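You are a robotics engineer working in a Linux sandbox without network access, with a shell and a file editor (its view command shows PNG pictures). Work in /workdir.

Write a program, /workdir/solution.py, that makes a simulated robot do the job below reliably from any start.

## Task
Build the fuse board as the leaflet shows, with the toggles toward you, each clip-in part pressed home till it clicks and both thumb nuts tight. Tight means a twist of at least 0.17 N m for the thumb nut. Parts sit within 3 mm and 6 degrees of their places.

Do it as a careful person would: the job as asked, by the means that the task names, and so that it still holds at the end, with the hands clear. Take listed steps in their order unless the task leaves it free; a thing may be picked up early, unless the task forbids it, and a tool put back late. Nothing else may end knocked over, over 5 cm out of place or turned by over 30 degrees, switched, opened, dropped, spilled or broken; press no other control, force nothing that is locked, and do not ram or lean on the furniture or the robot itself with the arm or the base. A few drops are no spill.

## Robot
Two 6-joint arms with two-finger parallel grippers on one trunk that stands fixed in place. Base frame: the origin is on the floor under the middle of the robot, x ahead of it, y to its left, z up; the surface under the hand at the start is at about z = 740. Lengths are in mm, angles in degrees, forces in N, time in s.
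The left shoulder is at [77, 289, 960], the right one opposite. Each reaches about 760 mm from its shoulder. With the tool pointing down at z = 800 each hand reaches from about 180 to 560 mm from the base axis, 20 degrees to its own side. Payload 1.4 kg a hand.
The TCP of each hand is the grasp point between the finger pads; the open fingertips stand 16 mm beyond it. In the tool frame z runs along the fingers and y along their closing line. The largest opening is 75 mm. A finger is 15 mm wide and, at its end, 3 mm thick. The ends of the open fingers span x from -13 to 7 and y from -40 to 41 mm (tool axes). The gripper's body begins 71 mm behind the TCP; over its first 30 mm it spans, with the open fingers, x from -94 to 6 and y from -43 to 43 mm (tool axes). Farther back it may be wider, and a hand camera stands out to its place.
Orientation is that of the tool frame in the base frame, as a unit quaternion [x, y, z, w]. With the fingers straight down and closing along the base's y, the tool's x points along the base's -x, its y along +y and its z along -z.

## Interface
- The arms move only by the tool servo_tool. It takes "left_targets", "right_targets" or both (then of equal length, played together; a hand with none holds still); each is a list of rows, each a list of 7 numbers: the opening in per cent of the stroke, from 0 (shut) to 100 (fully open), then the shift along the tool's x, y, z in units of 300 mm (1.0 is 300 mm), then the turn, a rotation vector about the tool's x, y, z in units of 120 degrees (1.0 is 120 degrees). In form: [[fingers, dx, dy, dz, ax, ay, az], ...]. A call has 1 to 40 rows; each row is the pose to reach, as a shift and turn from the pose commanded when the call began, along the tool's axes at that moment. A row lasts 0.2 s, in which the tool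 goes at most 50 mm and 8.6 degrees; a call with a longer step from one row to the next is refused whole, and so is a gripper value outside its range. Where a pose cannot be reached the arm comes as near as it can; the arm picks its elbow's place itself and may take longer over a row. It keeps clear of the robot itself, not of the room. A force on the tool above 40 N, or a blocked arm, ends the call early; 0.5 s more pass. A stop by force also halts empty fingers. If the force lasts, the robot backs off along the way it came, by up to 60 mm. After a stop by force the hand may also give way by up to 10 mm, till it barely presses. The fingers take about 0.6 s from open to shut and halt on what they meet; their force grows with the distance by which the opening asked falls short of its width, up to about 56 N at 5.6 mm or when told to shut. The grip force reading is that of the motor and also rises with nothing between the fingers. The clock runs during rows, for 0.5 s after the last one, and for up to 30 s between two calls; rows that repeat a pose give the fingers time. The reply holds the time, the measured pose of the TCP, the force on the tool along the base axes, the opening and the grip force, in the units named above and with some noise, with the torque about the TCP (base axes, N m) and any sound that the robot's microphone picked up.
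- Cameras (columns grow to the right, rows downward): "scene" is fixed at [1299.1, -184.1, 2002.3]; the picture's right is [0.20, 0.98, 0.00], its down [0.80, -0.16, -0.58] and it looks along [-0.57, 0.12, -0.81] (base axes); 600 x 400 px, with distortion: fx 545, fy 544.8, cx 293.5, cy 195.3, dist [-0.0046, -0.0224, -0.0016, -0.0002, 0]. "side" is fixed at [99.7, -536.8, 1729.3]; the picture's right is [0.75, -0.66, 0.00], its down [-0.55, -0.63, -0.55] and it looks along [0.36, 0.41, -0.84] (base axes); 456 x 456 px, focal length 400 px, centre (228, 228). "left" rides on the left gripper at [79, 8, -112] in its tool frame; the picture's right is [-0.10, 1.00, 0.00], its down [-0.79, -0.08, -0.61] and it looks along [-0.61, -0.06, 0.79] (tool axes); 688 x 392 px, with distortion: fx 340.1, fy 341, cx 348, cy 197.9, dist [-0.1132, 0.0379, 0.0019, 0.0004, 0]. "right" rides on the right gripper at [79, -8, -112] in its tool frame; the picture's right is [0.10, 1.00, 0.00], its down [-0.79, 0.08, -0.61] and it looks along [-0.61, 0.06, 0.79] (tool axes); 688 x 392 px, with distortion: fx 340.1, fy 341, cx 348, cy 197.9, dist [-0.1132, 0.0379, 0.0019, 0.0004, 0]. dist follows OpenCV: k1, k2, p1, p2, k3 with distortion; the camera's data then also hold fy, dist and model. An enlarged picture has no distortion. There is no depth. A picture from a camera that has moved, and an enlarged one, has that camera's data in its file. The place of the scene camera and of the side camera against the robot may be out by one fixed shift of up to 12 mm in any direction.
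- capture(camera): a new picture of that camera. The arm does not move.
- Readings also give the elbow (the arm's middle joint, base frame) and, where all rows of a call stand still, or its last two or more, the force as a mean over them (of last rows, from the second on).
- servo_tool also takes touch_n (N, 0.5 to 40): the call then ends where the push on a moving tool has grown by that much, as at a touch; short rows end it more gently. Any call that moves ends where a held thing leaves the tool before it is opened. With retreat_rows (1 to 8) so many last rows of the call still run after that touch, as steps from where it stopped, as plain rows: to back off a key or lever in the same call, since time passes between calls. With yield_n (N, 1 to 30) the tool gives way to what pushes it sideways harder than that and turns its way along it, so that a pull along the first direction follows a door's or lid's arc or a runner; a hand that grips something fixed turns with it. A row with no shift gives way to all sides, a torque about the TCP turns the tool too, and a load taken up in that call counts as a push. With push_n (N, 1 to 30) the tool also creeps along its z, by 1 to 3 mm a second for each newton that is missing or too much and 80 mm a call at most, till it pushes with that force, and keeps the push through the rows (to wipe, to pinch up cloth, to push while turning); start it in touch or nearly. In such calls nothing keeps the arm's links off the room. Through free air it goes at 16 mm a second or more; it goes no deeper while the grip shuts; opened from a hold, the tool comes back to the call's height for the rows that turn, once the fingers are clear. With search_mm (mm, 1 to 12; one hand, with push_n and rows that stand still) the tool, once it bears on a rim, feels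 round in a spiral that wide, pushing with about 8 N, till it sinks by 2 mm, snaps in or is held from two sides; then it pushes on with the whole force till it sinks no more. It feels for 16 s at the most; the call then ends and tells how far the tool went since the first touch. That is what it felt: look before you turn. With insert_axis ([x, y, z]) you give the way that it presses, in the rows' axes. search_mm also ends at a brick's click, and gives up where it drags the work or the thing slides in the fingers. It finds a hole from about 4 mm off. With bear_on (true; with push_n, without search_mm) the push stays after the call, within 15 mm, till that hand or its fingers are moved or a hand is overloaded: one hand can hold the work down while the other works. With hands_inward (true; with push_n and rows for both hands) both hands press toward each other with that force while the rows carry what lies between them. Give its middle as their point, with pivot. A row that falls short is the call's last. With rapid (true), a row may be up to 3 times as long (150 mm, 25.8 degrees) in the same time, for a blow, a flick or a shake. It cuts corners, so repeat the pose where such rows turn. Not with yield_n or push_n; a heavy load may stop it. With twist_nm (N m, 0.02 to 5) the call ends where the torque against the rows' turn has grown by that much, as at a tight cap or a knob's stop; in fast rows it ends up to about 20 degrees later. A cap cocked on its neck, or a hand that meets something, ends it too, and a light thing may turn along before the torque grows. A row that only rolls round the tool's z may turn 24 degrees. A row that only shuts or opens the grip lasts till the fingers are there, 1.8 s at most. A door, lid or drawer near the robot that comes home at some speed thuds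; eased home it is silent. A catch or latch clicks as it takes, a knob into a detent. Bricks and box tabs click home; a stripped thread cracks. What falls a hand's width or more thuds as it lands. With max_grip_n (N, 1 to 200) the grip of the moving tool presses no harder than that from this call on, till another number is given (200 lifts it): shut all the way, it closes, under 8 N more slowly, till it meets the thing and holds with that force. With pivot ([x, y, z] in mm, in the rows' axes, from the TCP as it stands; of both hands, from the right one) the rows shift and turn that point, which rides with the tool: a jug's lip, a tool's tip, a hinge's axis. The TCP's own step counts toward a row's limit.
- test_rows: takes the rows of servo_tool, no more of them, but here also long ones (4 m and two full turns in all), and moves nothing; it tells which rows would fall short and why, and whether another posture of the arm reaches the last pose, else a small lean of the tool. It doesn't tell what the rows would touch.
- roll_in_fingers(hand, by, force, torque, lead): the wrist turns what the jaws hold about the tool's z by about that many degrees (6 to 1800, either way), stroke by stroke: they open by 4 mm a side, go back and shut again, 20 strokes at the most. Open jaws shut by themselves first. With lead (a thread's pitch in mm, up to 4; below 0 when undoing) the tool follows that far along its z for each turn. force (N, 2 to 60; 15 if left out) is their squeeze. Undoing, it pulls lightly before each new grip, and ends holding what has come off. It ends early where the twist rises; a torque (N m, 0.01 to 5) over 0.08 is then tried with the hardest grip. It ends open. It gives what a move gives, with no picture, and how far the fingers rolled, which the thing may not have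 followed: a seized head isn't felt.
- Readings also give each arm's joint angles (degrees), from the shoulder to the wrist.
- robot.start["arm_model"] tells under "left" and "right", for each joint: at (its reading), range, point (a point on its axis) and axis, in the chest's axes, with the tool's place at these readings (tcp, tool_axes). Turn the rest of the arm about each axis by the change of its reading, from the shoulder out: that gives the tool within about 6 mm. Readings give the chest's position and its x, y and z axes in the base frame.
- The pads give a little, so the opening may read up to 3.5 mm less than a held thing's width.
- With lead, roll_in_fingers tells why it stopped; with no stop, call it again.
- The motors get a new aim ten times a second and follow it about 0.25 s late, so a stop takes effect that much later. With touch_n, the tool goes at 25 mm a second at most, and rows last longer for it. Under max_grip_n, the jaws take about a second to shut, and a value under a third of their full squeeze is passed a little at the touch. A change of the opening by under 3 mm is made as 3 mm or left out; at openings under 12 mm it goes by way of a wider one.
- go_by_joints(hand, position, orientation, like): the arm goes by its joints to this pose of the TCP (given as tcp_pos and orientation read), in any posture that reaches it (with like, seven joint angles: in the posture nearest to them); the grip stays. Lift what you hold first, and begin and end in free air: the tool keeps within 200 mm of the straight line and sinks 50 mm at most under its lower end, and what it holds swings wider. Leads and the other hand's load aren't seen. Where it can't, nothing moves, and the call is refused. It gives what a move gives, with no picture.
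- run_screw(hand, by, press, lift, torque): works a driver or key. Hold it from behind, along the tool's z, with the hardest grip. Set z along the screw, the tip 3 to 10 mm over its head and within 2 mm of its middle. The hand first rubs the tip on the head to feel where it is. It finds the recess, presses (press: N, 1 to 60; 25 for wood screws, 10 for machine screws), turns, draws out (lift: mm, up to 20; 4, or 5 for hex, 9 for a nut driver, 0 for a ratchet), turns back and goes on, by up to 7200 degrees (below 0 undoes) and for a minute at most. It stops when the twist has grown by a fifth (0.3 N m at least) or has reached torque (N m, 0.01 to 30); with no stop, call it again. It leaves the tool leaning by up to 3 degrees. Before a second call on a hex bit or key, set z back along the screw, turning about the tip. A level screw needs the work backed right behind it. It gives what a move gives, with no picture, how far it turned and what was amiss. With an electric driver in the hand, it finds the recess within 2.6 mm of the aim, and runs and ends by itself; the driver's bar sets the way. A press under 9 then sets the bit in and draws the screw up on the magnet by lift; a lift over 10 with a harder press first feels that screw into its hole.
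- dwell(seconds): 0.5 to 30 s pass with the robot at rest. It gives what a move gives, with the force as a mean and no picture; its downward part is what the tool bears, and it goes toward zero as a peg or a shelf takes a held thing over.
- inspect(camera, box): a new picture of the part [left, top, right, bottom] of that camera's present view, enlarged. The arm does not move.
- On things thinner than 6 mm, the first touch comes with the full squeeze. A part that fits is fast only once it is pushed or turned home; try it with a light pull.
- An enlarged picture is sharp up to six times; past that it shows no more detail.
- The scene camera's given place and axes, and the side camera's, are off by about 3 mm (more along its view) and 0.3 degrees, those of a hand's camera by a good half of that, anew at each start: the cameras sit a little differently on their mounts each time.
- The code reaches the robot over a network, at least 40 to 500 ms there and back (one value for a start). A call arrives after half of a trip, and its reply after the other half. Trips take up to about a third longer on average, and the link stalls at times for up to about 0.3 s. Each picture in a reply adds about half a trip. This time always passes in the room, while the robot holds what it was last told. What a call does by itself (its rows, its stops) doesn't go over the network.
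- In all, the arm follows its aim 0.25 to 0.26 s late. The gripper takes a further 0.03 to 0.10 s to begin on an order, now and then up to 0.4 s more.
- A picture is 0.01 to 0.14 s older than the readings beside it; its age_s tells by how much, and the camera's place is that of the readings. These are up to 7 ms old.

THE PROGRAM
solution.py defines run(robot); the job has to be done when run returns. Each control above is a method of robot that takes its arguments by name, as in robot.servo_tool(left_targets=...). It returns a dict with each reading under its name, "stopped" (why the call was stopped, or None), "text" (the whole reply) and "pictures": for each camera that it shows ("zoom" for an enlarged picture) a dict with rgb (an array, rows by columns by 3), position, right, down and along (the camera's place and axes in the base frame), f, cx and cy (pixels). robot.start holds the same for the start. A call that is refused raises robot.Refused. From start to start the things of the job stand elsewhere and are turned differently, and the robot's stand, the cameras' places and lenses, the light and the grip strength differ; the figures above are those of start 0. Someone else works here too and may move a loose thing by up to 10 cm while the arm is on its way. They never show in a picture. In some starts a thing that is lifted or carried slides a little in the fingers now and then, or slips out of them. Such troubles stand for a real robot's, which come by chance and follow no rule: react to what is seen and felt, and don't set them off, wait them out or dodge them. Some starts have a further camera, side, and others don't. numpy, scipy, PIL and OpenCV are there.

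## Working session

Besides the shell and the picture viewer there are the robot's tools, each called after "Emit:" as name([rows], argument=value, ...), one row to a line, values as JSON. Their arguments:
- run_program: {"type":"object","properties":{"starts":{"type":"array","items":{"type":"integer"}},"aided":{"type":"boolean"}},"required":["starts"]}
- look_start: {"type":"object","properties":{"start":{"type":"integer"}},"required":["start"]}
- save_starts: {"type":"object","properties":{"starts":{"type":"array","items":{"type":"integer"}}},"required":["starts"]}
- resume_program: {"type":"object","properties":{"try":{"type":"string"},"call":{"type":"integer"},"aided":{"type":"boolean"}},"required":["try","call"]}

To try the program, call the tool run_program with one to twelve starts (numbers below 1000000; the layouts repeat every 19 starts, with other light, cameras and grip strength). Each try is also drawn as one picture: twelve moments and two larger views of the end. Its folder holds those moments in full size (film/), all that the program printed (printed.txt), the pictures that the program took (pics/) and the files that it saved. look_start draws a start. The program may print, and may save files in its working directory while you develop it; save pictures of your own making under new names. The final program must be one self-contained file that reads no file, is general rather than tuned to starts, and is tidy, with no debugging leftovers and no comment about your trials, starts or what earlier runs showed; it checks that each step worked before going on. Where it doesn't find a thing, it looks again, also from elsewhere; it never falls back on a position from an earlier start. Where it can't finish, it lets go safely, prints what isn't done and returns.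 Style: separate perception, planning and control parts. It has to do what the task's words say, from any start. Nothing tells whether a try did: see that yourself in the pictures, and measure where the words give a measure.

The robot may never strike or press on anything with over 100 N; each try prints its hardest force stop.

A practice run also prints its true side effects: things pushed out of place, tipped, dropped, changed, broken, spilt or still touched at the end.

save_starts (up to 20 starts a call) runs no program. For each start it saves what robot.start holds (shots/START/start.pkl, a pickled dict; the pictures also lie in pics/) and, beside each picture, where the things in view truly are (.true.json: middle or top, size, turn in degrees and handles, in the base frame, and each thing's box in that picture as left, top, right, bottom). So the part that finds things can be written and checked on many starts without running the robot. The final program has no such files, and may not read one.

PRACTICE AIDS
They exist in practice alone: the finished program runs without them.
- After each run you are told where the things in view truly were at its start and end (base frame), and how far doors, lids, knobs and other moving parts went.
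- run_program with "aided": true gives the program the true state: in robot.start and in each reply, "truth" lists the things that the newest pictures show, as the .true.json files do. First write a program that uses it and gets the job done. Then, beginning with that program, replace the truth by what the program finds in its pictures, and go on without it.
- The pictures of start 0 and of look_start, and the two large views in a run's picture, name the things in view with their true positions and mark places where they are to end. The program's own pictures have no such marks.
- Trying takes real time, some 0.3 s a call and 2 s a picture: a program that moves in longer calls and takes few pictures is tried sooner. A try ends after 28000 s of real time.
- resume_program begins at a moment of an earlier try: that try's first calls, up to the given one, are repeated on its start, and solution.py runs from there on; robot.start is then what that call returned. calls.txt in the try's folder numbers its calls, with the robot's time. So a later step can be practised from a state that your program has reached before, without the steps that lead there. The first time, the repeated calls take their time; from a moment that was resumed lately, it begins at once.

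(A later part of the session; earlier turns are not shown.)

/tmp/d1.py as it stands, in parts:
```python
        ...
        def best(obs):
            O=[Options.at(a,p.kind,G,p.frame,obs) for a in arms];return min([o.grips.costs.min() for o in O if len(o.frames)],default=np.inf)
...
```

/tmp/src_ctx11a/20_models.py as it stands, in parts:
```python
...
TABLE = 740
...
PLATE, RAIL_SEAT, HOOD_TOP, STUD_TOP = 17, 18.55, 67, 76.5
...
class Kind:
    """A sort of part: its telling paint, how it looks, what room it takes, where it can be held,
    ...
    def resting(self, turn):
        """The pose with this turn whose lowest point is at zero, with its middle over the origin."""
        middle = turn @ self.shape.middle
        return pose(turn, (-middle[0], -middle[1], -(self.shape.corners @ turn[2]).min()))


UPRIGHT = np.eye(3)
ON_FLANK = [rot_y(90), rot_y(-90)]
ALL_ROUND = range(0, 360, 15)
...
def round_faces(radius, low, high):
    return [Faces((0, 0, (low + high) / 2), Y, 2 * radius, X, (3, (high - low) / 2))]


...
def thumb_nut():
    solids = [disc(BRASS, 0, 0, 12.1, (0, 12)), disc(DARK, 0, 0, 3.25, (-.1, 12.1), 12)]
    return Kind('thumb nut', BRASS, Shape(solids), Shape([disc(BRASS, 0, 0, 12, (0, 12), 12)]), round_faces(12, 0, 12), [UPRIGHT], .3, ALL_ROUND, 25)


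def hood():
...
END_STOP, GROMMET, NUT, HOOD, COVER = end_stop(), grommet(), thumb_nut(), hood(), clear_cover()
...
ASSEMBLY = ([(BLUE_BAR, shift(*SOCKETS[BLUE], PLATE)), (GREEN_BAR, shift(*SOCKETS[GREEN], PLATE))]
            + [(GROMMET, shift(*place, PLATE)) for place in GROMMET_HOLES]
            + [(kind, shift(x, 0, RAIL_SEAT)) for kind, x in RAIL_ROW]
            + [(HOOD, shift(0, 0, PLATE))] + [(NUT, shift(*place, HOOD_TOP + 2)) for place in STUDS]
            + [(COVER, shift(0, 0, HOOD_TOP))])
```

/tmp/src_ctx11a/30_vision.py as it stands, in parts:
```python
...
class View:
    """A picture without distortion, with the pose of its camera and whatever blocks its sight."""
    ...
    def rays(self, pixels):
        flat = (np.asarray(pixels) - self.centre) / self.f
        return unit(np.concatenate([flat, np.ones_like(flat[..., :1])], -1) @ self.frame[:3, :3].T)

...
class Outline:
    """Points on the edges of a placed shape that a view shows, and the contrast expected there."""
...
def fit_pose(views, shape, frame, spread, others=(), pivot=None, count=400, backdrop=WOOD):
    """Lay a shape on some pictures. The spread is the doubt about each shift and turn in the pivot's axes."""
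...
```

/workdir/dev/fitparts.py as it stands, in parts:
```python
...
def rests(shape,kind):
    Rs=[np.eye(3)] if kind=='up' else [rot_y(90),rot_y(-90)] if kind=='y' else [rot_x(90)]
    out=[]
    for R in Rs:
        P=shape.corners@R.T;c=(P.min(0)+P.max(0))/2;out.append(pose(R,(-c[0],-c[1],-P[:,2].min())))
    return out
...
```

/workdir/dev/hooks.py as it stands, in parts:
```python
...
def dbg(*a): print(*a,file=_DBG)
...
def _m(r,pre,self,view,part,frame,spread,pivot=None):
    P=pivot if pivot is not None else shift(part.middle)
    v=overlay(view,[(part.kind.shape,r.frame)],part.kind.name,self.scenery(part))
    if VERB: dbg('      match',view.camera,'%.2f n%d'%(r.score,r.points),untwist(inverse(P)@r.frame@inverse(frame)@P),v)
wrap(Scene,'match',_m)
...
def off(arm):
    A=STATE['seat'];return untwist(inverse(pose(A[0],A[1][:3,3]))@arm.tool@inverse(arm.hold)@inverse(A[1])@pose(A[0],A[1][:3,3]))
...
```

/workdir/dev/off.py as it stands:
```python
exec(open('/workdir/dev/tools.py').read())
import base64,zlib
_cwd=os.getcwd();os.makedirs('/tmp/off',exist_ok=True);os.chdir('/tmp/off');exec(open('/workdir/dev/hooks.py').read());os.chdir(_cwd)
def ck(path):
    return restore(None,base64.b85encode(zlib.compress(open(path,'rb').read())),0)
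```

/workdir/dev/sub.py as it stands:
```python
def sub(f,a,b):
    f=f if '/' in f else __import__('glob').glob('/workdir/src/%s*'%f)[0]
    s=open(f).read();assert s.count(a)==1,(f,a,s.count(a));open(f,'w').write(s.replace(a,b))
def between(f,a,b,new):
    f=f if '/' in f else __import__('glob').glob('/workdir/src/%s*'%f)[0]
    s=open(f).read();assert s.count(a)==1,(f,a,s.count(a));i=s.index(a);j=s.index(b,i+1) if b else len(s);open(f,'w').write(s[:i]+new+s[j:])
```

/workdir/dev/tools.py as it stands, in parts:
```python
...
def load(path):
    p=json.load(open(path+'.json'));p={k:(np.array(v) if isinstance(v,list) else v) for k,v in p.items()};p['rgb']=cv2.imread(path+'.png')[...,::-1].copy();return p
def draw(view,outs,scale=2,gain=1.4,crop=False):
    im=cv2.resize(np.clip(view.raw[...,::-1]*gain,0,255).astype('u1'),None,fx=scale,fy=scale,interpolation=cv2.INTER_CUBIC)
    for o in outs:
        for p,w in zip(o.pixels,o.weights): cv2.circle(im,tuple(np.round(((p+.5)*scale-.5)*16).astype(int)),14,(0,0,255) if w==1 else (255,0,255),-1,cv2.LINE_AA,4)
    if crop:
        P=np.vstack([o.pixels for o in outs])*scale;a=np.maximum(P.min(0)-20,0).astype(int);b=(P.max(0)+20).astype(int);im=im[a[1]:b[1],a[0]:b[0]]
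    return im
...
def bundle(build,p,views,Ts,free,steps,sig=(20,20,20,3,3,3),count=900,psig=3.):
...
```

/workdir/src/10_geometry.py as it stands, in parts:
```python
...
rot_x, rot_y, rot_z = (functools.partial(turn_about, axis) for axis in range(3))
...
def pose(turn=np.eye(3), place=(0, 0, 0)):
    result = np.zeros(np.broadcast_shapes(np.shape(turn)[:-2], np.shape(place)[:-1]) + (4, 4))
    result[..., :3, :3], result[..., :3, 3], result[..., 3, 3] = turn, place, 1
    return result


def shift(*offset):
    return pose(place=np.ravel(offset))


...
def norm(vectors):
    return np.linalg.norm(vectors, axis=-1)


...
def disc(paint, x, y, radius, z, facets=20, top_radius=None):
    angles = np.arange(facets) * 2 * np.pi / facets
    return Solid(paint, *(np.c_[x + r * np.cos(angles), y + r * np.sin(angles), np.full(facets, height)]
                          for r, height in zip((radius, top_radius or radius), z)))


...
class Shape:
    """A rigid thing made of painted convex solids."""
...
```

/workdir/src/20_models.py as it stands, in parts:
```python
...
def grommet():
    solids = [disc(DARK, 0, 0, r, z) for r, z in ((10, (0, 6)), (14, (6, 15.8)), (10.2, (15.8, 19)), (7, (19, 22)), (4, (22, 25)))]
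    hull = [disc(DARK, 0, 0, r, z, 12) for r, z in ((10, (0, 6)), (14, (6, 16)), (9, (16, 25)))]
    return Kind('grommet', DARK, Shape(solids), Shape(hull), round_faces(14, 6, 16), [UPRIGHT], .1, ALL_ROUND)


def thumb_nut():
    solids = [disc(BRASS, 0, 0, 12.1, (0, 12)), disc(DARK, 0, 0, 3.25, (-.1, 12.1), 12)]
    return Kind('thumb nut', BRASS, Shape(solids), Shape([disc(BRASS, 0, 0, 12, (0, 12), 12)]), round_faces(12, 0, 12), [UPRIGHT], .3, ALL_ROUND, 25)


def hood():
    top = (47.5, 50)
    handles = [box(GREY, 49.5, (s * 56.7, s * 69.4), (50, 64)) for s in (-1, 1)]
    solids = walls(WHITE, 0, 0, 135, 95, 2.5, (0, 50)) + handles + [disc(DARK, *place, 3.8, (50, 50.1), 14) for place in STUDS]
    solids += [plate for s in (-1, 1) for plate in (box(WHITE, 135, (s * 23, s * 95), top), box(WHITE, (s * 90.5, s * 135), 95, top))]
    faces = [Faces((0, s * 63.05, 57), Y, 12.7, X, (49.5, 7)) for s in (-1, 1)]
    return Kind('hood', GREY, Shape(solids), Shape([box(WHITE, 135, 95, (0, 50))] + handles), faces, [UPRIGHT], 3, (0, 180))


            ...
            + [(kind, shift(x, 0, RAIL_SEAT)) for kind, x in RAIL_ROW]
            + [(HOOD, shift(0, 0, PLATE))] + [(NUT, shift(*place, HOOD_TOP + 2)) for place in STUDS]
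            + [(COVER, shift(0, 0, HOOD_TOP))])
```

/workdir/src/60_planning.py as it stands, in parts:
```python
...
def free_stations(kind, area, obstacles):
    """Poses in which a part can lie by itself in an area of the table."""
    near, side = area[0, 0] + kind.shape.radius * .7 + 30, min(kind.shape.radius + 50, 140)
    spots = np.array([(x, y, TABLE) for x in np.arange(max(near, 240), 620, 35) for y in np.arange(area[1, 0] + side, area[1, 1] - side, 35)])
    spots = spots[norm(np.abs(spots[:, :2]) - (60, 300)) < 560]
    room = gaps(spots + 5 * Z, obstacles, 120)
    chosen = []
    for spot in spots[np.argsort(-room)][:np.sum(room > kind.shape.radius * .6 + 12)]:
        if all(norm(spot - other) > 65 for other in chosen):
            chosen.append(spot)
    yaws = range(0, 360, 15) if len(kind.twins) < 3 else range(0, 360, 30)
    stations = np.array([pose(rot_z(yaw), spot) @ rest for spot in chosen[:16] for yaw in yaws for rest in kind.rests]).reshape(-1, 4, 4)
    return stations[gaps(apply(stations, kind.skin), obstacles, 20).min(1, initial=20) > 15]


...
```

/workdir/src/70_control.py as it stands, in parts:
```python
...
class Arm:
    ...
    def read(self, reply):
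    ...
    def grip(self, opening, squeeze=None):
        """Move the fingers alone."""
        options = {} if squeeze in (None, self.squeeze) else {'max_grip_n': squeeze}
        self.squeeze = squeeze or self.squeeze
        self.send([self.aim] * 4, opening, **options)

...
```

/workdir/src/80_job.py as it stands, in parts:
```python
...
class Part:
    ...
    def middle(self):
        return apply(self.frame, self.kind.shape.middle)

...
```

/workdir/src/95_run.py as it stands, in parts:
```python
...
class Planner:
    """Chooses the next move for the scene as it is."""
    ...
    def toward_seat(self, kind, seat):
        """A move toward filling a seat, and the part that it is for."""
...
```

View /tmp/m.jpg

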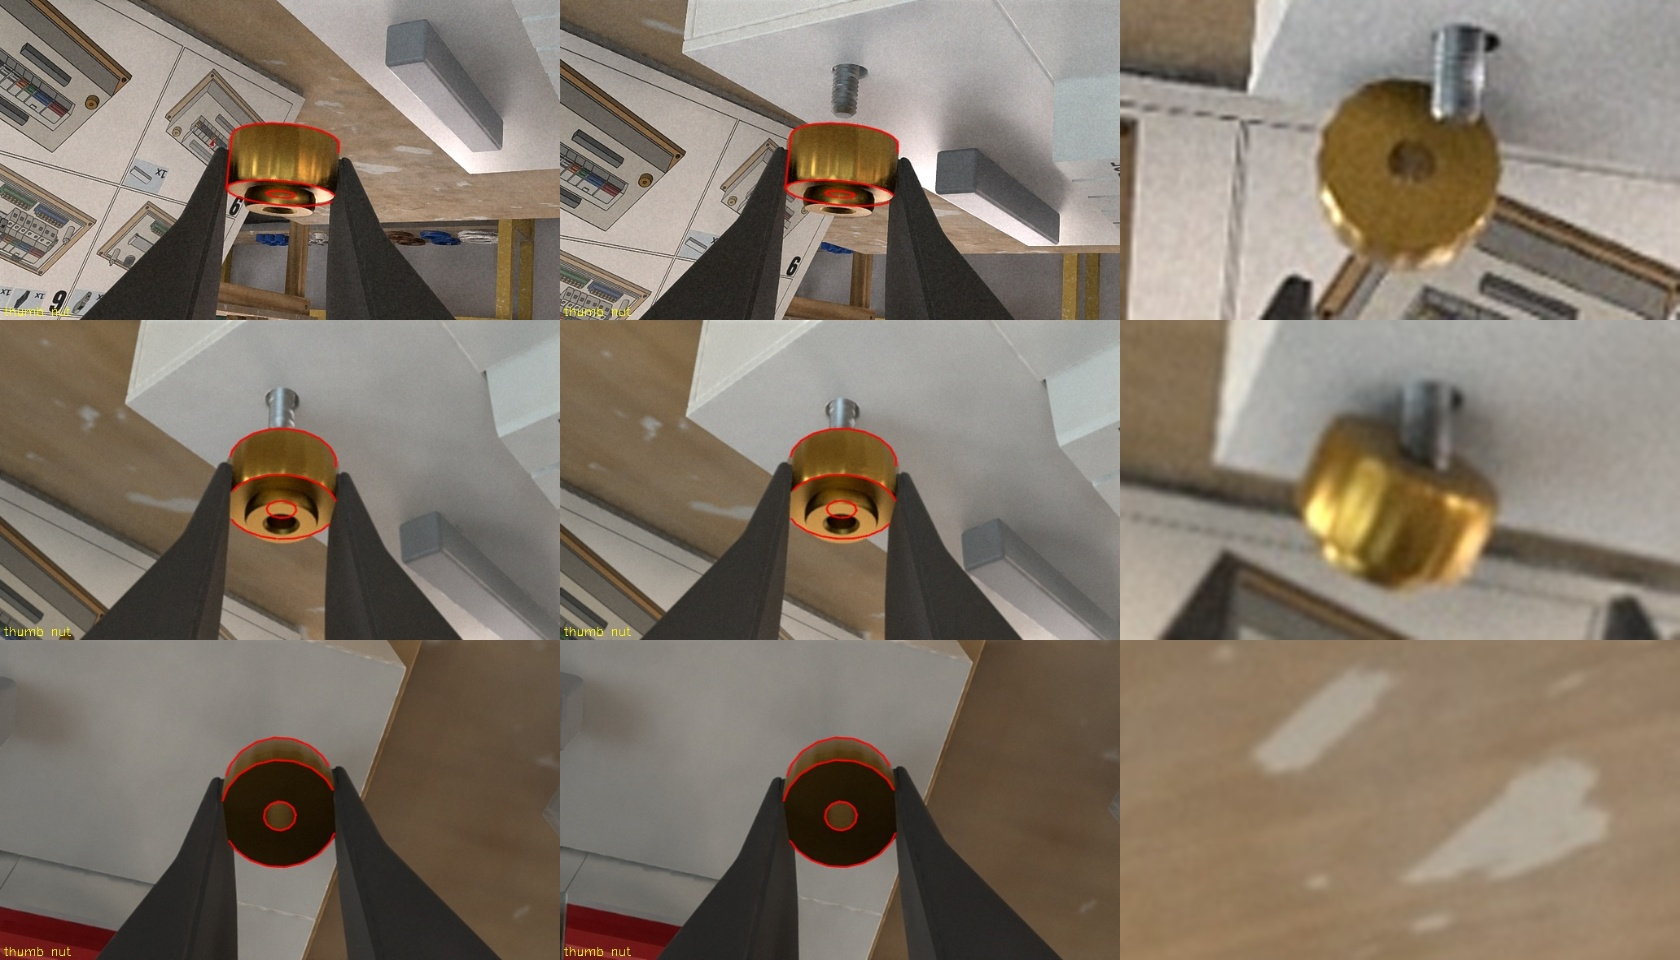

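```bash
cd /workdir; grep -l "thumb nut" shots/*/pics/*.true.json | head -2; python3 - <<'EOF'
import json,glob,re
n=0
for f in glob.glob('/workdir/shots/*/pics/*.true.json'):
    for t in json.load(open(f))['things']:
        if ('nut' in t['name'] or 'cover' in t['name']) and n<5: print(t);n+=1
for d in sorted(glob.glob('/workdir/runs/057_*')+glob.glob('/workdir/runs/052_*')+glob.glob('/workdir/runs/047_*')):
    L=open(d+'/dbg.txt').read().split('\n')
    idx=[i for i,l in enumerate(L) if l.startswith('MOVE')]+[len(L)]
    for a,b in zip(idx,idx[1:]):
        if L[a].startswith('MOVE thumb nut') and ' seat ' in L[a]:
            seg=L[a:b];m=[i for i,l in enumerate(seg) if 'measured' in l]
            if not m: continue
            v=lambda l:[float(x) for x in re.findall(r'-?\d+\.?\d*',l)]
            at=[v(l) for l in seg[m[-1]:] if l.strip().startswith('at')][:2]
            if len(at)<2: continue
            tr=[l[8:40] for l in L[a:min(b+4,len(L))] if l.startswith('TROUBLE')]
            print(d[-12:],L[a].split()[3][0],v(seg[m[-1]])[:3],at[0][:3],at[0][6:9],at[1][:3],at[1][8],round(at[0][5]-at[1][5])%360,tr)
EOF
```

```text
/052_start39 l [-0.4, -0.7, 13.6] [-0.6, -1.0, 4.9] [-0.1, 0.1, 6.6] [0.1, -3.1, 7.0] -11.0 205 ['the thumb nut lies otherwise tha']
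/052_start39 r [0.1, -0.1, 14.9] [2.6, -2.7, 1.5] [2.1, -2.0, 6.3] [0.5, 5.4, 28.5] -1.4 180 ['the thumb nut did not catch its ']
/052_start39 r [0.4, -1.2, 14.8] [3.7, -1.2, 2.7] [0.7, -1.7, 5.5] [-0.5, 5.6, 29.0] -2.6 180 ['the thumb nut did not catch its ']
/052_start59 l [-0.2, 1.2, 12.9] [-0.4, -1.4, 6.0] [0.6, 0.9, 8.2] [-1.9, -0.6, 5.9] -7.0 205 ["the left arm fell short ['attemp"]
/052_start59 l [-0.5, 1.1, 11.2] [-0.2, -1.1, 6.3] [5.6, -5.5, 4.3] [1.1, 1.1, 7.8] -9.6 45 ["the left arm fell short ['attemp"]
/052_start79 r [0.1, -0.4, 16.2] [0.8, -2.4, 8.9] [0.0, -1.7, 10.3] [1.9, 3.4, 8.4] -9.4 105 []
/052_start99 r [0.2, 1.6, 15.2] [0.4, -0.6, 6.6] [7.9, 0.7, 2.1] [1.2, -0.0, 7.1] -6.6 175 []
057_start190 l [-0.4, 0.1, 14.8] [-0.1, -1.3, 7.1] [1.5, 0.8, 7.9] [0.6, 0.2, 4.4] -10.0 135 []
057_start190 r [-0.3, -0.4, 14.2] [-1.1, 0.7, 5.3] [1.0, -0.4, 8.5] [0.7, 0.8, 7.5] -5.6 95 []
057_start191 l [0.7, 0.5, 11.7] [-0.9, -0.2, 6.3] [1.2, 0.9, 8.7] [-0.7, -0.2, 9.2] -4.2 85 []
057_start191 r [0.9, -0.2, 14.9] [2.0, -9.9, -3.4] [0.5, -0.5, 4.6] [-1.6, 10.3, 22.0] -0.1 115 ['the thumb nut did not catch its ']
057_start191 r [0.6, 1.1, 16.1] [3.3, -10.1, -2.7] [-0.1, -1.5, 5.4] [-0.1, 7.2, 25.8] -0.8 119 ['the thumb nut did not catch its ']
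057_start191 r [0.5, -0.3, 12.8] [-0.0, 1.2, 5.8] [2.5, -0.2, 8.2] [1.0, 0.1, 7.7] -2.5 120 []
057_start192 l [0.4, -1.0, 14.3] [0.9, 1.0, 5.9] [3.5, 0.4, 7.2] [0.7, 1.4, 6.1] -4.4 135 []
057_start192 l [0.1, 0.3, 10.3] [0.9, 0.7, 7.6] [6.9, -7.0, 1.5] [2.6, 1.8, 7.5] -4.5 50 []
057_start193 l [-0.9, -0.5, 14.0] [0.3, -0.1, 5.6] [-0.5, 1.4, 6.3] [0.2, -0.6, 7.0] -2.2 135 []
057_start193 r [1.0, -0.8, 14.8] [1.6, -3.7, 7.4] [-2.0, -1.8, 6.6] [-0.2, 6.4, 11.6] -1.7 85 ['the thumb nut is not on its stud']
057_start194 l [1.0, -0.5, 12.5] [-0.1, -1.2, 8.0] [1.5, -1.5, 7.5] [-0.5, -0.7, 4.8] -10.0 135 []
057_start194 r [-0.8, 0.6, 14.5] [0.8, -3.3, 6.6] [0.9, -1.4, 8.6] [-1.0, 5.6, 13.7] -0.3 105 ['the thumb nut did not catch its ']
057_start194 r [0.3, -0.3, 14.0] [1.3, -2.2, 6.6] [0.1, -0.2, 8.9] [0.8, 1.7, 7.3] 2.8 100 ['the thumb nut is not on its stud']
057_start196 l [-0.1, -0.5, 13.1] [-0.4, -1.4, 7.3] [-0.3, 0.8, 6.9] [-0.6, 1.4, 8.8] -1.1 134 ['the thumb nut is not on its stud']
057_start196 l [-1.2, -0.1, 13.2] [-1.0, -0.2, 7.3] [0.0, 0.4, 7.6] [1.1, 0.8, 3.9] -5.4 135 []
057_start196 r [0.2, 0.9, 12.6] [0.7, 0.1, 10.3] [0.8, -1.2, 10.8] [3.3, 4.6, 7.2] -7.1 100 []
057_start197 l [-1.0, -0.6, 14.3] [-1.2, -1.8, 7.5] [-5.1, 1.1, 4.9] [0.1, 1.5, 5.5] -3.2 85 []
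057_start197 r [-0.9, -1.0, 14.4] [-0.9, 0.8, 6.1] [0.5, -0.9, 6.3] [0.4, 3.9, 8.3] 0.4 80 []
057_start198 l [0.6, 0.0, 14.0] [-0.5, -0.5, 6.3] [1.9, -0.2, 8.6] [-0.4, -0.2, 6.3] -7.2 134 []
057_start198 r [-0.6, -0.6, 14.7] [-0.3, -1.7, 10.6] [-1.4, -1.7, 11.1] [0.2, 2.1, 8.7] -5.0 90 []
```

```bash
cd /workdir; cat > /tmp/n.py <<'EOF'
exec(open('/workdir/dev/tools.py').read())
def raw(d,v):
    ref=cv2.resize(cv2.imread(f'{d}/v{v:03d}.jpg',0),(40,24)).astype(float);best=None
    for f in sorted(glob.glob(d+'/pics/*_zoom.png'))[-260:]:
        im=cv2.resize(cv2.imread(f,0),(40,24)).astype(float);c=np.corrcoef(im.ravel(),ref.ravel())[0,1]
        if not best or c>best[0]: best=(c,f)
    return best[1][:-4]
def build(p):
    return Shape([disc(BRASS,0,0,p['r'],(0,p['h'])),disc(BRASS,0,0,p['b'],(-p['bh'],0)),disc(DARK,0,0,p['hole'],(-p['bh']-.1,-p['bh']+1),12)])
views=[];Ts=[]
for d,vs in (('runs/057_start193',(278,280)),('runs/057_start194',(271,273))):
    for n in vs:
        f=raw(d,n);v=View(load(f));v.balance=np.full(3,1/150);v.camera='right'
        # nut pose: start from the ray through the picture's middle
        px={278:(282,160),280:(283,160),271:(282,160),273:(282,160)}[n]
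        ray=v.rays(np.array(px)*v.size/[560,320]);c=v.frame[:3,3]+ray*24/(108*v.size[0]/560)*v.f
        T=pose(rot_x(180),c)@shift(0,0,-6)
        r=fit_pose([v],build(dict(r=12.1,h=12,b=7.7,bh=3,hole=3.25)),T,(2,2,2,3,3,3));views.append(v);Ts.append(r.frame);print(f,r.score)
p=dict(r=12.1,h=12,b=7.7,bh=3,hole=3.25)
p,Ts=bundle(build,p,views,Ts,['h','b','bh','hole'],((2,6),(2,5),(1,5),(1,4),(1,3)),sig=(2,2,2,2,2,2),psig=1.)
ims=[draw(v,[Outline(v,build(p),T)],2,1.2,True) for v,T in zip(views,Ts)]
cv2.imwrite('/tmp/m.jpg',np.hstack([cv2.resize(i,(380,340)) for i in ims]))
EOF
python3 /tmp/n.py
```

```text
runs/057_start193/pics/1258_zoom 0.5062702505323932
runs/057_start193/pics/1261_zoom 0.47684172405752245
runs/057_start194/pics/1251_zoom 0.43067048826986115
runs/057_start194/pics/1257_zoom 0.44372090698939204
score 0.59 h=11.88(0.05) b=7.73(0.03) bh=3.90(0.03) hole=4.08(0.04)
```

View /tmp/m.jpg

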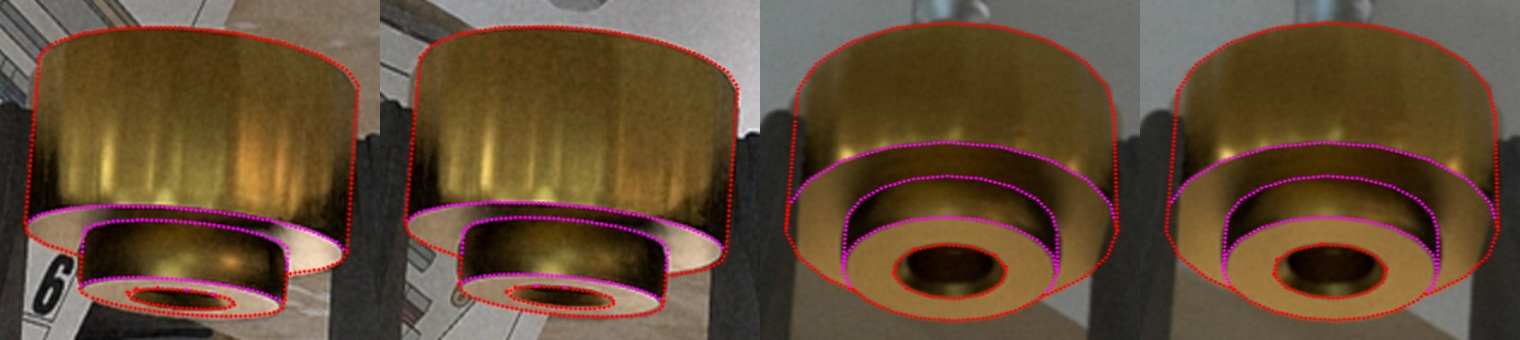

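```bash
cd /workdir; cat > dev/at.sh <<'EOF'
#!/bin/bash
# at.sh RUN_start PATTERN [before] [after] [max] : log round a trouble, with picture numbers
grep -h -B${3:-6} -A${4:-1} -m${5:-9} "$2" /workdir/runs/$1/dbg.txt | grep -v "anchor\|settle\|CHECK" | sed "s/ \['step.*//;s/  */ /g" | cut -c1-${W:-170}
EOF
chmod +x dev/at.sh; sed -i "s/    if VERB: dbg('      match'/    dbg('      match'/" dev/hooks.py
python3 - <<'EOF'
import glob,os,re
# which overlay pictures were written just before each checkpoint of a trouble
def before(d,ck,n=3):
    t=os.path.getmtime(f'/workdir/runs/057_start{d}/ck{ck}.pkl');return t
print(before(194,744),os.path.getmtime('/workdir/runs/057_start194/v100.jpg'))
EOF
dev/at.sh 057_start194 "yellow breaker \(lies\|is not\)" 3 2 3; grep -n "register" runs/057_start194/dbg.txt | awk -F: '$1>440 && $1<520' | cut -c1-90
```

```text
1798673939.8991752 1798673350.0209827
STEP 13 yellow breaker
MOVE yellow breaker right set down 5.3 at [ 724. -486.] grip [ 0. -13.9 42.4] [ 0. 0.9 -0.5] [ 0. -0.5 -0.9] 17.8 goal [ 498.2 -404.4 740. ] 8s
TROUBLE the yellow breaker is not where it was
 search yellow breaker [ 724. -486. 776.] -> [ 724. -485. 776.] [ 0. -0. 1.] TRUE-est [-0.1 0.2 -0.5] tilt 0 yaw -123.0
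MOVE yellow breaker right set down 5.4 at [ 724. -485.] grip [ 0. -39.2 24.8] [ 0. 0.8 -0.6] [ 0. -0.6 -0.8] 17.8 goal [ 498.2 -404.4 740. ] 5s
TROUBLE the yellow breaker lies otherwise than was thought
MOVE yellow breaker right set down 6.1 at [ 722. -484.] grip [ 0. 13.9 65.5] [ 0. -0.9 -0.5] [ 0. 0.5 -0.9] 17.8 goal [ 498.2 -404.4 740. ] 3s
TROUBLE the yellow breaker lies otherwise than was thought
MOVE yellow breaker right set down 6.2 at [ 722. -484.] grip [ 0. -39.2 44.3] [ 0. 0.8 -0.6] [ 0. -0.6 -0.8] 17.8 goal [ 498.2 -404.4 740. ] 3s
488:    register [-0.7  0.2 -0.3 -0.1 -0.2  0. ] v195
492:    register [ 0.1 -0.1 -0.1 -0.1 -0.1  0.1] v199
```

```bash
cd /workdir; cat > dev/tr.py <<'EOF'
# tr.py RUN:ck[:count] ... -> /tmp/m.jpg : the last overlay pictures before each checkpoint (a trouble's checkpoint is written after its recovery)
import sys,os,glob,cv2,numpy as np
ims=[]
for a in sys.argv[2:]:
    r,ck,*n=a.split(':');d=glob.glob(f'/workdir/runs/*{r}')[-1];t=os.path.getmtime(f'{d}/ck{ck}.pkl')
    fs=[f for f in sorted(glob.glob(d+'/v*.jpg'),key=lambda f:int(f.split('/v')[-1][:-4])) if os.path.getmtime(f)<=t]
    for k in (map(int,n[0].split(',')) if n else [1]):
        im=cv2.imread(fs[-k]);cv2.putText(im,r+' '+fs[-k][-7:-4],(3,22),0,.8,(0,255,255),2);ims.append(im)
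c=int(sys.argv[1]);w=min(740,1560//c);h=w*430//740;ims=[cv2.resize(i,(w,h),interpolation=cv2.INTER_AREA) for i in ims]
while len(ims)%c: ims.append(ims[0]*0)
cv2.imwrite('/tmp/m.jpg',np.vstack([np.hstack(ims[i:i+c]) for i in range(0,len(ims),c)]))
EOF
python3 dev/tr.py 3 start194:744:3 start194:756:3,2,1 start194:760:3,2 start191:286:1 start194:299:1 start193:229:1
```

```text
(no output)
```

View /tmp/m.jpg

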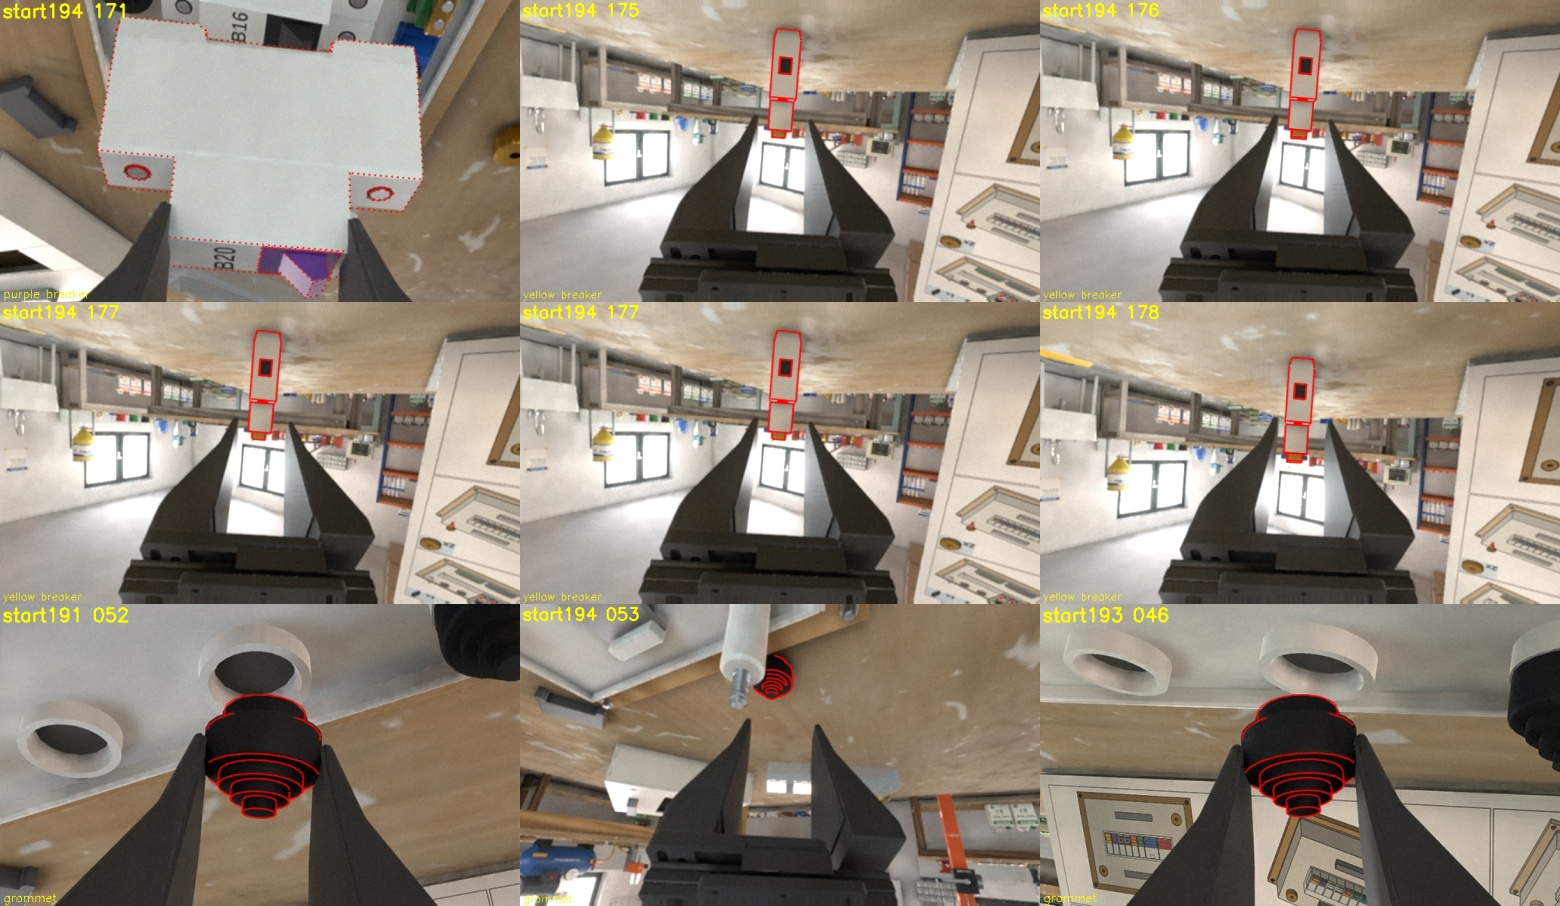

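```bash
cd /workdir; python3 - <<'EOF'
s=open('dev/tr.py').read()
s=s.replace("t=os.path.getmtime(f'{d}/ck{ck}.pkl')","nxt=min([k for k in (int(f.split('/ck')[-1][:-4]) for f in glob.glob(d+'/ck*.pkl')) if k>int(ck)],default=0);t=os.path.getmtime(f'{d}/ck{nxt}.pkl') if nxt else 1e12")
open('dev/tr.py','w').write(s)
EOF
python3 dev/tr.py 4 start191:286:1 start193:229:1 start194:288:1 start196:375:3,1 start192:653:3,1 start192:1574:1 start197:840:5,3,1 start197:858:1 start196:1273:1 start196:1292:3,2,1; dev/at.sh 057_start193 "did not close on the grommet" 5 0; dev/at.sh 057_start194 "did not close on the grommet" 5 0;  dev/at.sh 057_start192 "black breaker does not sit" 6 0 1; dev/at.sh 057_start197 "end stop does not sit" 14 0 1
```

```text
MOVE grommet left set down 13.5 at [695. 119.] grip [ 6.3 0. 19.5] [-0.6 0. -0.8] [ 0.8 0. -0.6] 28 goal [310.7 201.3 740. ] 5s
 reach [ 0.2 0.8 -0.4 -0.1 0.2 0.2] q [18. 82. 27. 35. 96. 8.]
 grip left (0, 200) 22.4 59.0
TROUBLE the fingers did not close on the grommet as they should
MOVE grommet right seat 4.6 at [441. 124.] grip [ 5.4 0. 25.5] [-0.5 0. -0.9] [ 0.9 0. -0.5] 28 goal [ 552. -110.4 757.1] 8s
 reach [ 1.1 -1. 0.2 0.1 0.3 0.3] q [ 47. 61. 65. 26. 83. -10.]
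 grip right (0, 200) 0.0 39.3
TROUBLE the fingers did not close on the grommet as they should
STEP 11 black breaker
MOVE black breaker right set down 6.8 at [ 725. -295.] grip [ 0. -8.3 42.4] [ 0. 0.9 -0.5] [ 0. -0.5 -0.9] 17.8 goal [ 463.6 -408.2 740. ] 10s
 reach [ 3. 1. 0.2 0. 0.2 -0.1] q [ -0. 68. 66. -13. 86. -2.]
 grip right (0, 200) 17.2 52.8
TROUBLE the black breaker does not sit in the fingers as it should
STEP 14 end stop
MOVE end stop right seat 7.6 at [ 666. -202.] grip [12.8 0. 26.1] [-0.7 0. -0.7] [-0.7 0. 0.7] 48.0 goal [532.7 -45.8 758.6] 7s
 reach [-0.7 -0.8 0.1 0.1 0.1 0. ] q [11. 63. 71. 2. 96. 6.]
 grip right (0, 200) 46.8 57.1
 refit [0. 0.2 0.1 0.1 0.7 0.1] TRUE-est [ 1.6 -0.5 -0.5] tilt 90 yaw 21.0
 register [-0.7 -1.1 -0.2 -0.3 0. -0. ] v206
 refit [ 0.2 0.1 -0.4 -0. 0. -0.1] TRUE-est [1.9 0.7 0.7] tilt 7 yaw -90.0
 measured [ 4. -1.3 99.9 6.6 0.1 -0.2]
 at [ 4. -4.3 19. 6.3 -0. 0.2] [-0.1, -1.0, 1.4] [ 11. 57. 82. 25. 48. 105.]
 register [ 0.1 -0.6 0.3 -0.2 0.2 -0.1] v210
TROUBLE the end stop does not sit in the fingers as it should
```

View /tmp/m.jpg

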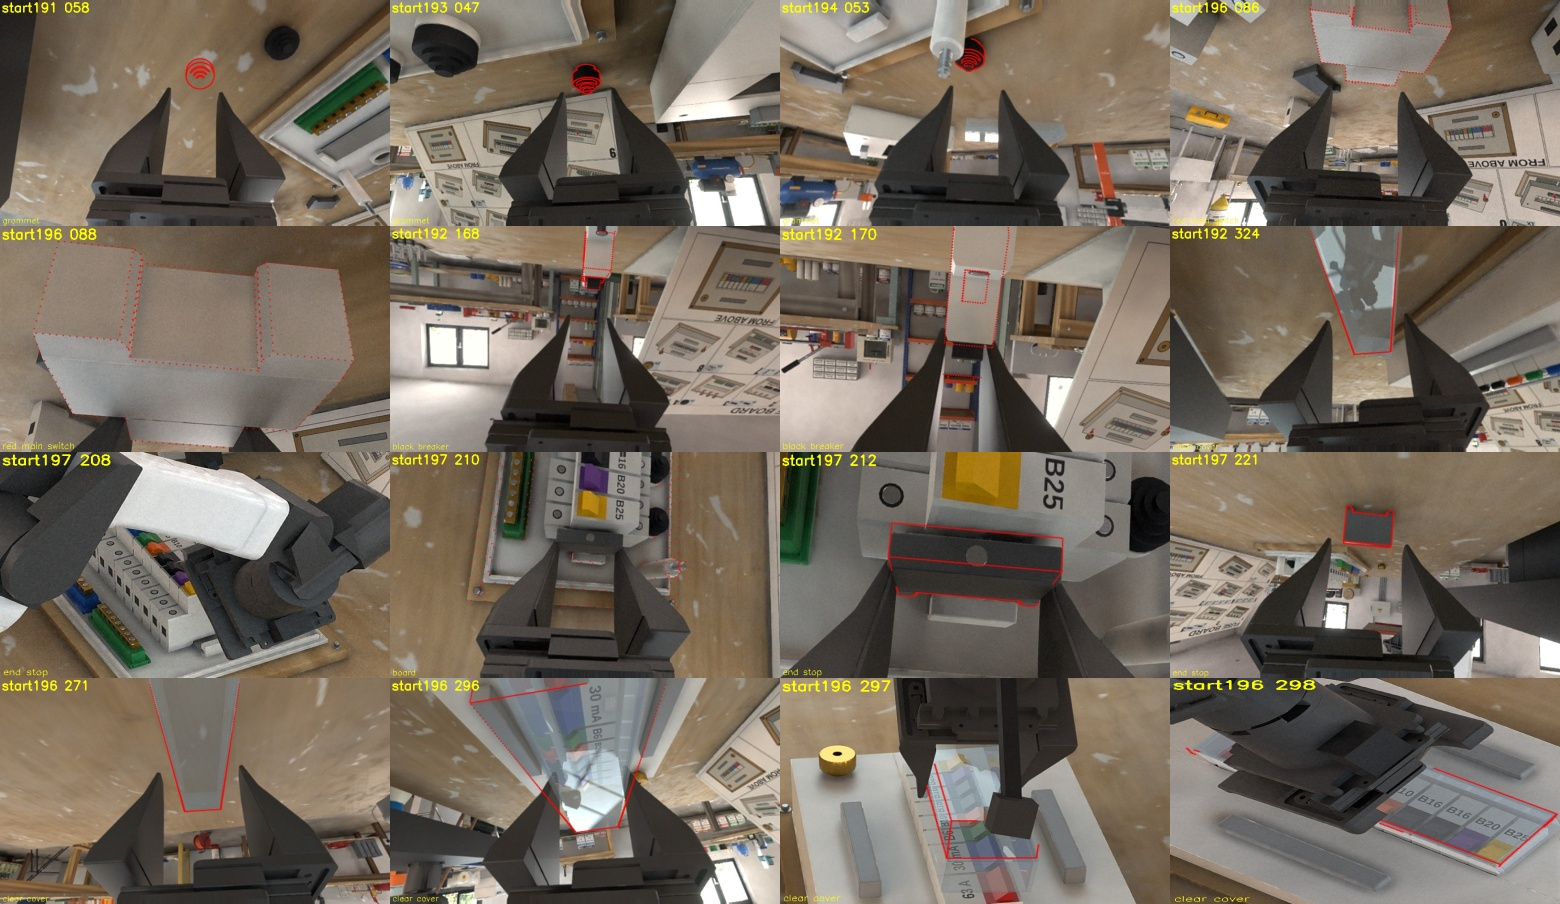

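```bash
cd /workdir; cat > /tmp/e.py <<'EOF'
exec(open('dev/sub.py').read())
between('20','def thumb_nut():','def hood():','''def thumb_nut():
    def steps(facets):
        return [disc(BRASS, 0, 0, 7.8, (0, 4), facets), disc(BRASS, 0, 0, 12.1, (4, 16), facets)]

    bore = [disc(DARK, 0, 0, 4, (-.1, 1), 12), disc(DARK, 0, 0, 3.25, (15, 16.1), 12)]
    return Kind('thumb nut', BRASS, Shape(steps(20) + bore), Shape(steps(12)), round_faces(12, 4, 16), [UPRIGHT, ON_FLANK[0]], .3, ALL_ROUND, 25)


''')
sub('20',"round_faces(14, 6, 16), [UPRIGHT], .1","round_faces(14, 6, 16), [UPRIGHT, ON_FLANK[0]], .1")
sub('20',"shift(*place, HOOD_TOP + 2)","shift(*place, HOOD_TOP)")
sub('50',"for rest in kind.rests]","for rest in kind.rests[:1 if kind.round else None]]")
EOF
python3 /tmp/e.py; cat > /tmp/p.py <<'EOF'
exec(open('/workdir/dev/off.py').read())
import time
for path,kind,poses in (('runs/057_start193/ck1126.pkl',NUT,(180,90)),('runs/057_start194/ck288.pkl',GROMMET,(136,92))):
  for tilt in poses:
    for xy,yaw in (((300,0),0),((350,-300),70),((520,300),200)):
        scene=ck(path);P=Planner(scene);scene.parts=[p for p in scene.parts if p.seated or (p.kind is not kind and norm(p.middle[:2]-xy)>150)]
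        part=Part(kind,pose(rot_z(yaw),(*xy,TABLE))@kind.resting(rot_y(tilt)));scene.parts.append(part)
        seat=[s for k,s in ASSEMBLY if k is kind][-1];out=[]
        for k in range(4):
            t=time.time();m,_=P.toward_seat(kind,seat)
            if not m: out.append('NONE');break
            T=m.goal@m.grip.tools;T0=m.start@m.grip.tools
            out.append('%s %s %.1f tilt%.0f lean %.0f/%.0f %.0fs'%(m.arm.name,m.action,m.cost,np.degrees(np.arccos(m.goal[2,2])),np.degrees(np.arccos(-T0[2,2]))*np.sign(-T0[2,0]),np.degrees(np.arccos(-T[2,2]))*np.sign(-T[2,0]),time.time()-t))
            if m.action=='seat': break
            part.frame=m.goal
        print(kind.name,tilt,xy,out)
EOF
python3 /tmp/p.py
```

```text
thumb nut 180 (300, 0) ['right seat 5.9 tilt0 lean 45/45 0s']
thumb nut 180 (350, -300) ['right seat 5.9 tilt0 lean 45/45 0s']
thumb nut 180 (520, 300) ['right seat 5.9 tilt0 lean 45/45 0s']
thumb nut 90 (300, 0) ['right seat 5.9 tilt0 lean 45/45 0s']
thumb nut 90 (350, -300) ['right seat 5.9 tilt0 lean 45/45 0s']
thumb nut 90 (520, 300) ['right seat 5.9 tilt0 lean 45/45 0s']
grommet 136 (300, 0) ['right set down 3.8 tilt90 lean -9/38 10s', 'right set down 2.8 tilt90 lean 0/0 6s', 'right set down 2.8 tilt90 lean 0/0 9s', 'right set down 2.8 tilt90 lean 0/0 9s']
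grommet 136 (350, -300) ['right set down 3.7 tilt90 lean -24/23 7s', 'right set down 3.3 tilt90 lean 15/15 5s', 'right set down 3.3 tilt90 lean 15/15 5s', 'right set down 3.3 tilt90 lean 15/15 5s']
grommet 136 (520, 300) ['left set down 3.6 tilt90 lean 24/-23 5s', 'left set down 2.8 tilt90 lean -0/-0 5s', 'left set down 2.8 tilt90 lean -0/-0 5s', 'left set down 2.8 tilt90 lean -0/-0 5s']
grommet 92 (300, 0) ['right set down 2.8 tilt90 lean -2/0 7s', 'right set down 2.8 tilt90 lean 0/0 8s', 'right set down 2.8 tilt90 lean 0/0 8s', 'right set down 2.8 tilt90 lean 0/0 9s']
grommet 92 (350, -300) ['right set down 2.8 tilt90 lean -2/0 8s', 'right set down 12.1 tilt0 lean -38/52 7s', 'right seat 4.1 tilt0 lean -7/-8 5s']
grommet 92 (520, 300) ['left set down 3.0 tilt90 lean 9/8 5s', 'left set down 2.8 tilt90 lean -0/-0 5s', 'left set down 8.8 tilt0 lean -38/52 6s', 'right seat 5.0 tilt0 lean 38/38 3s']
```

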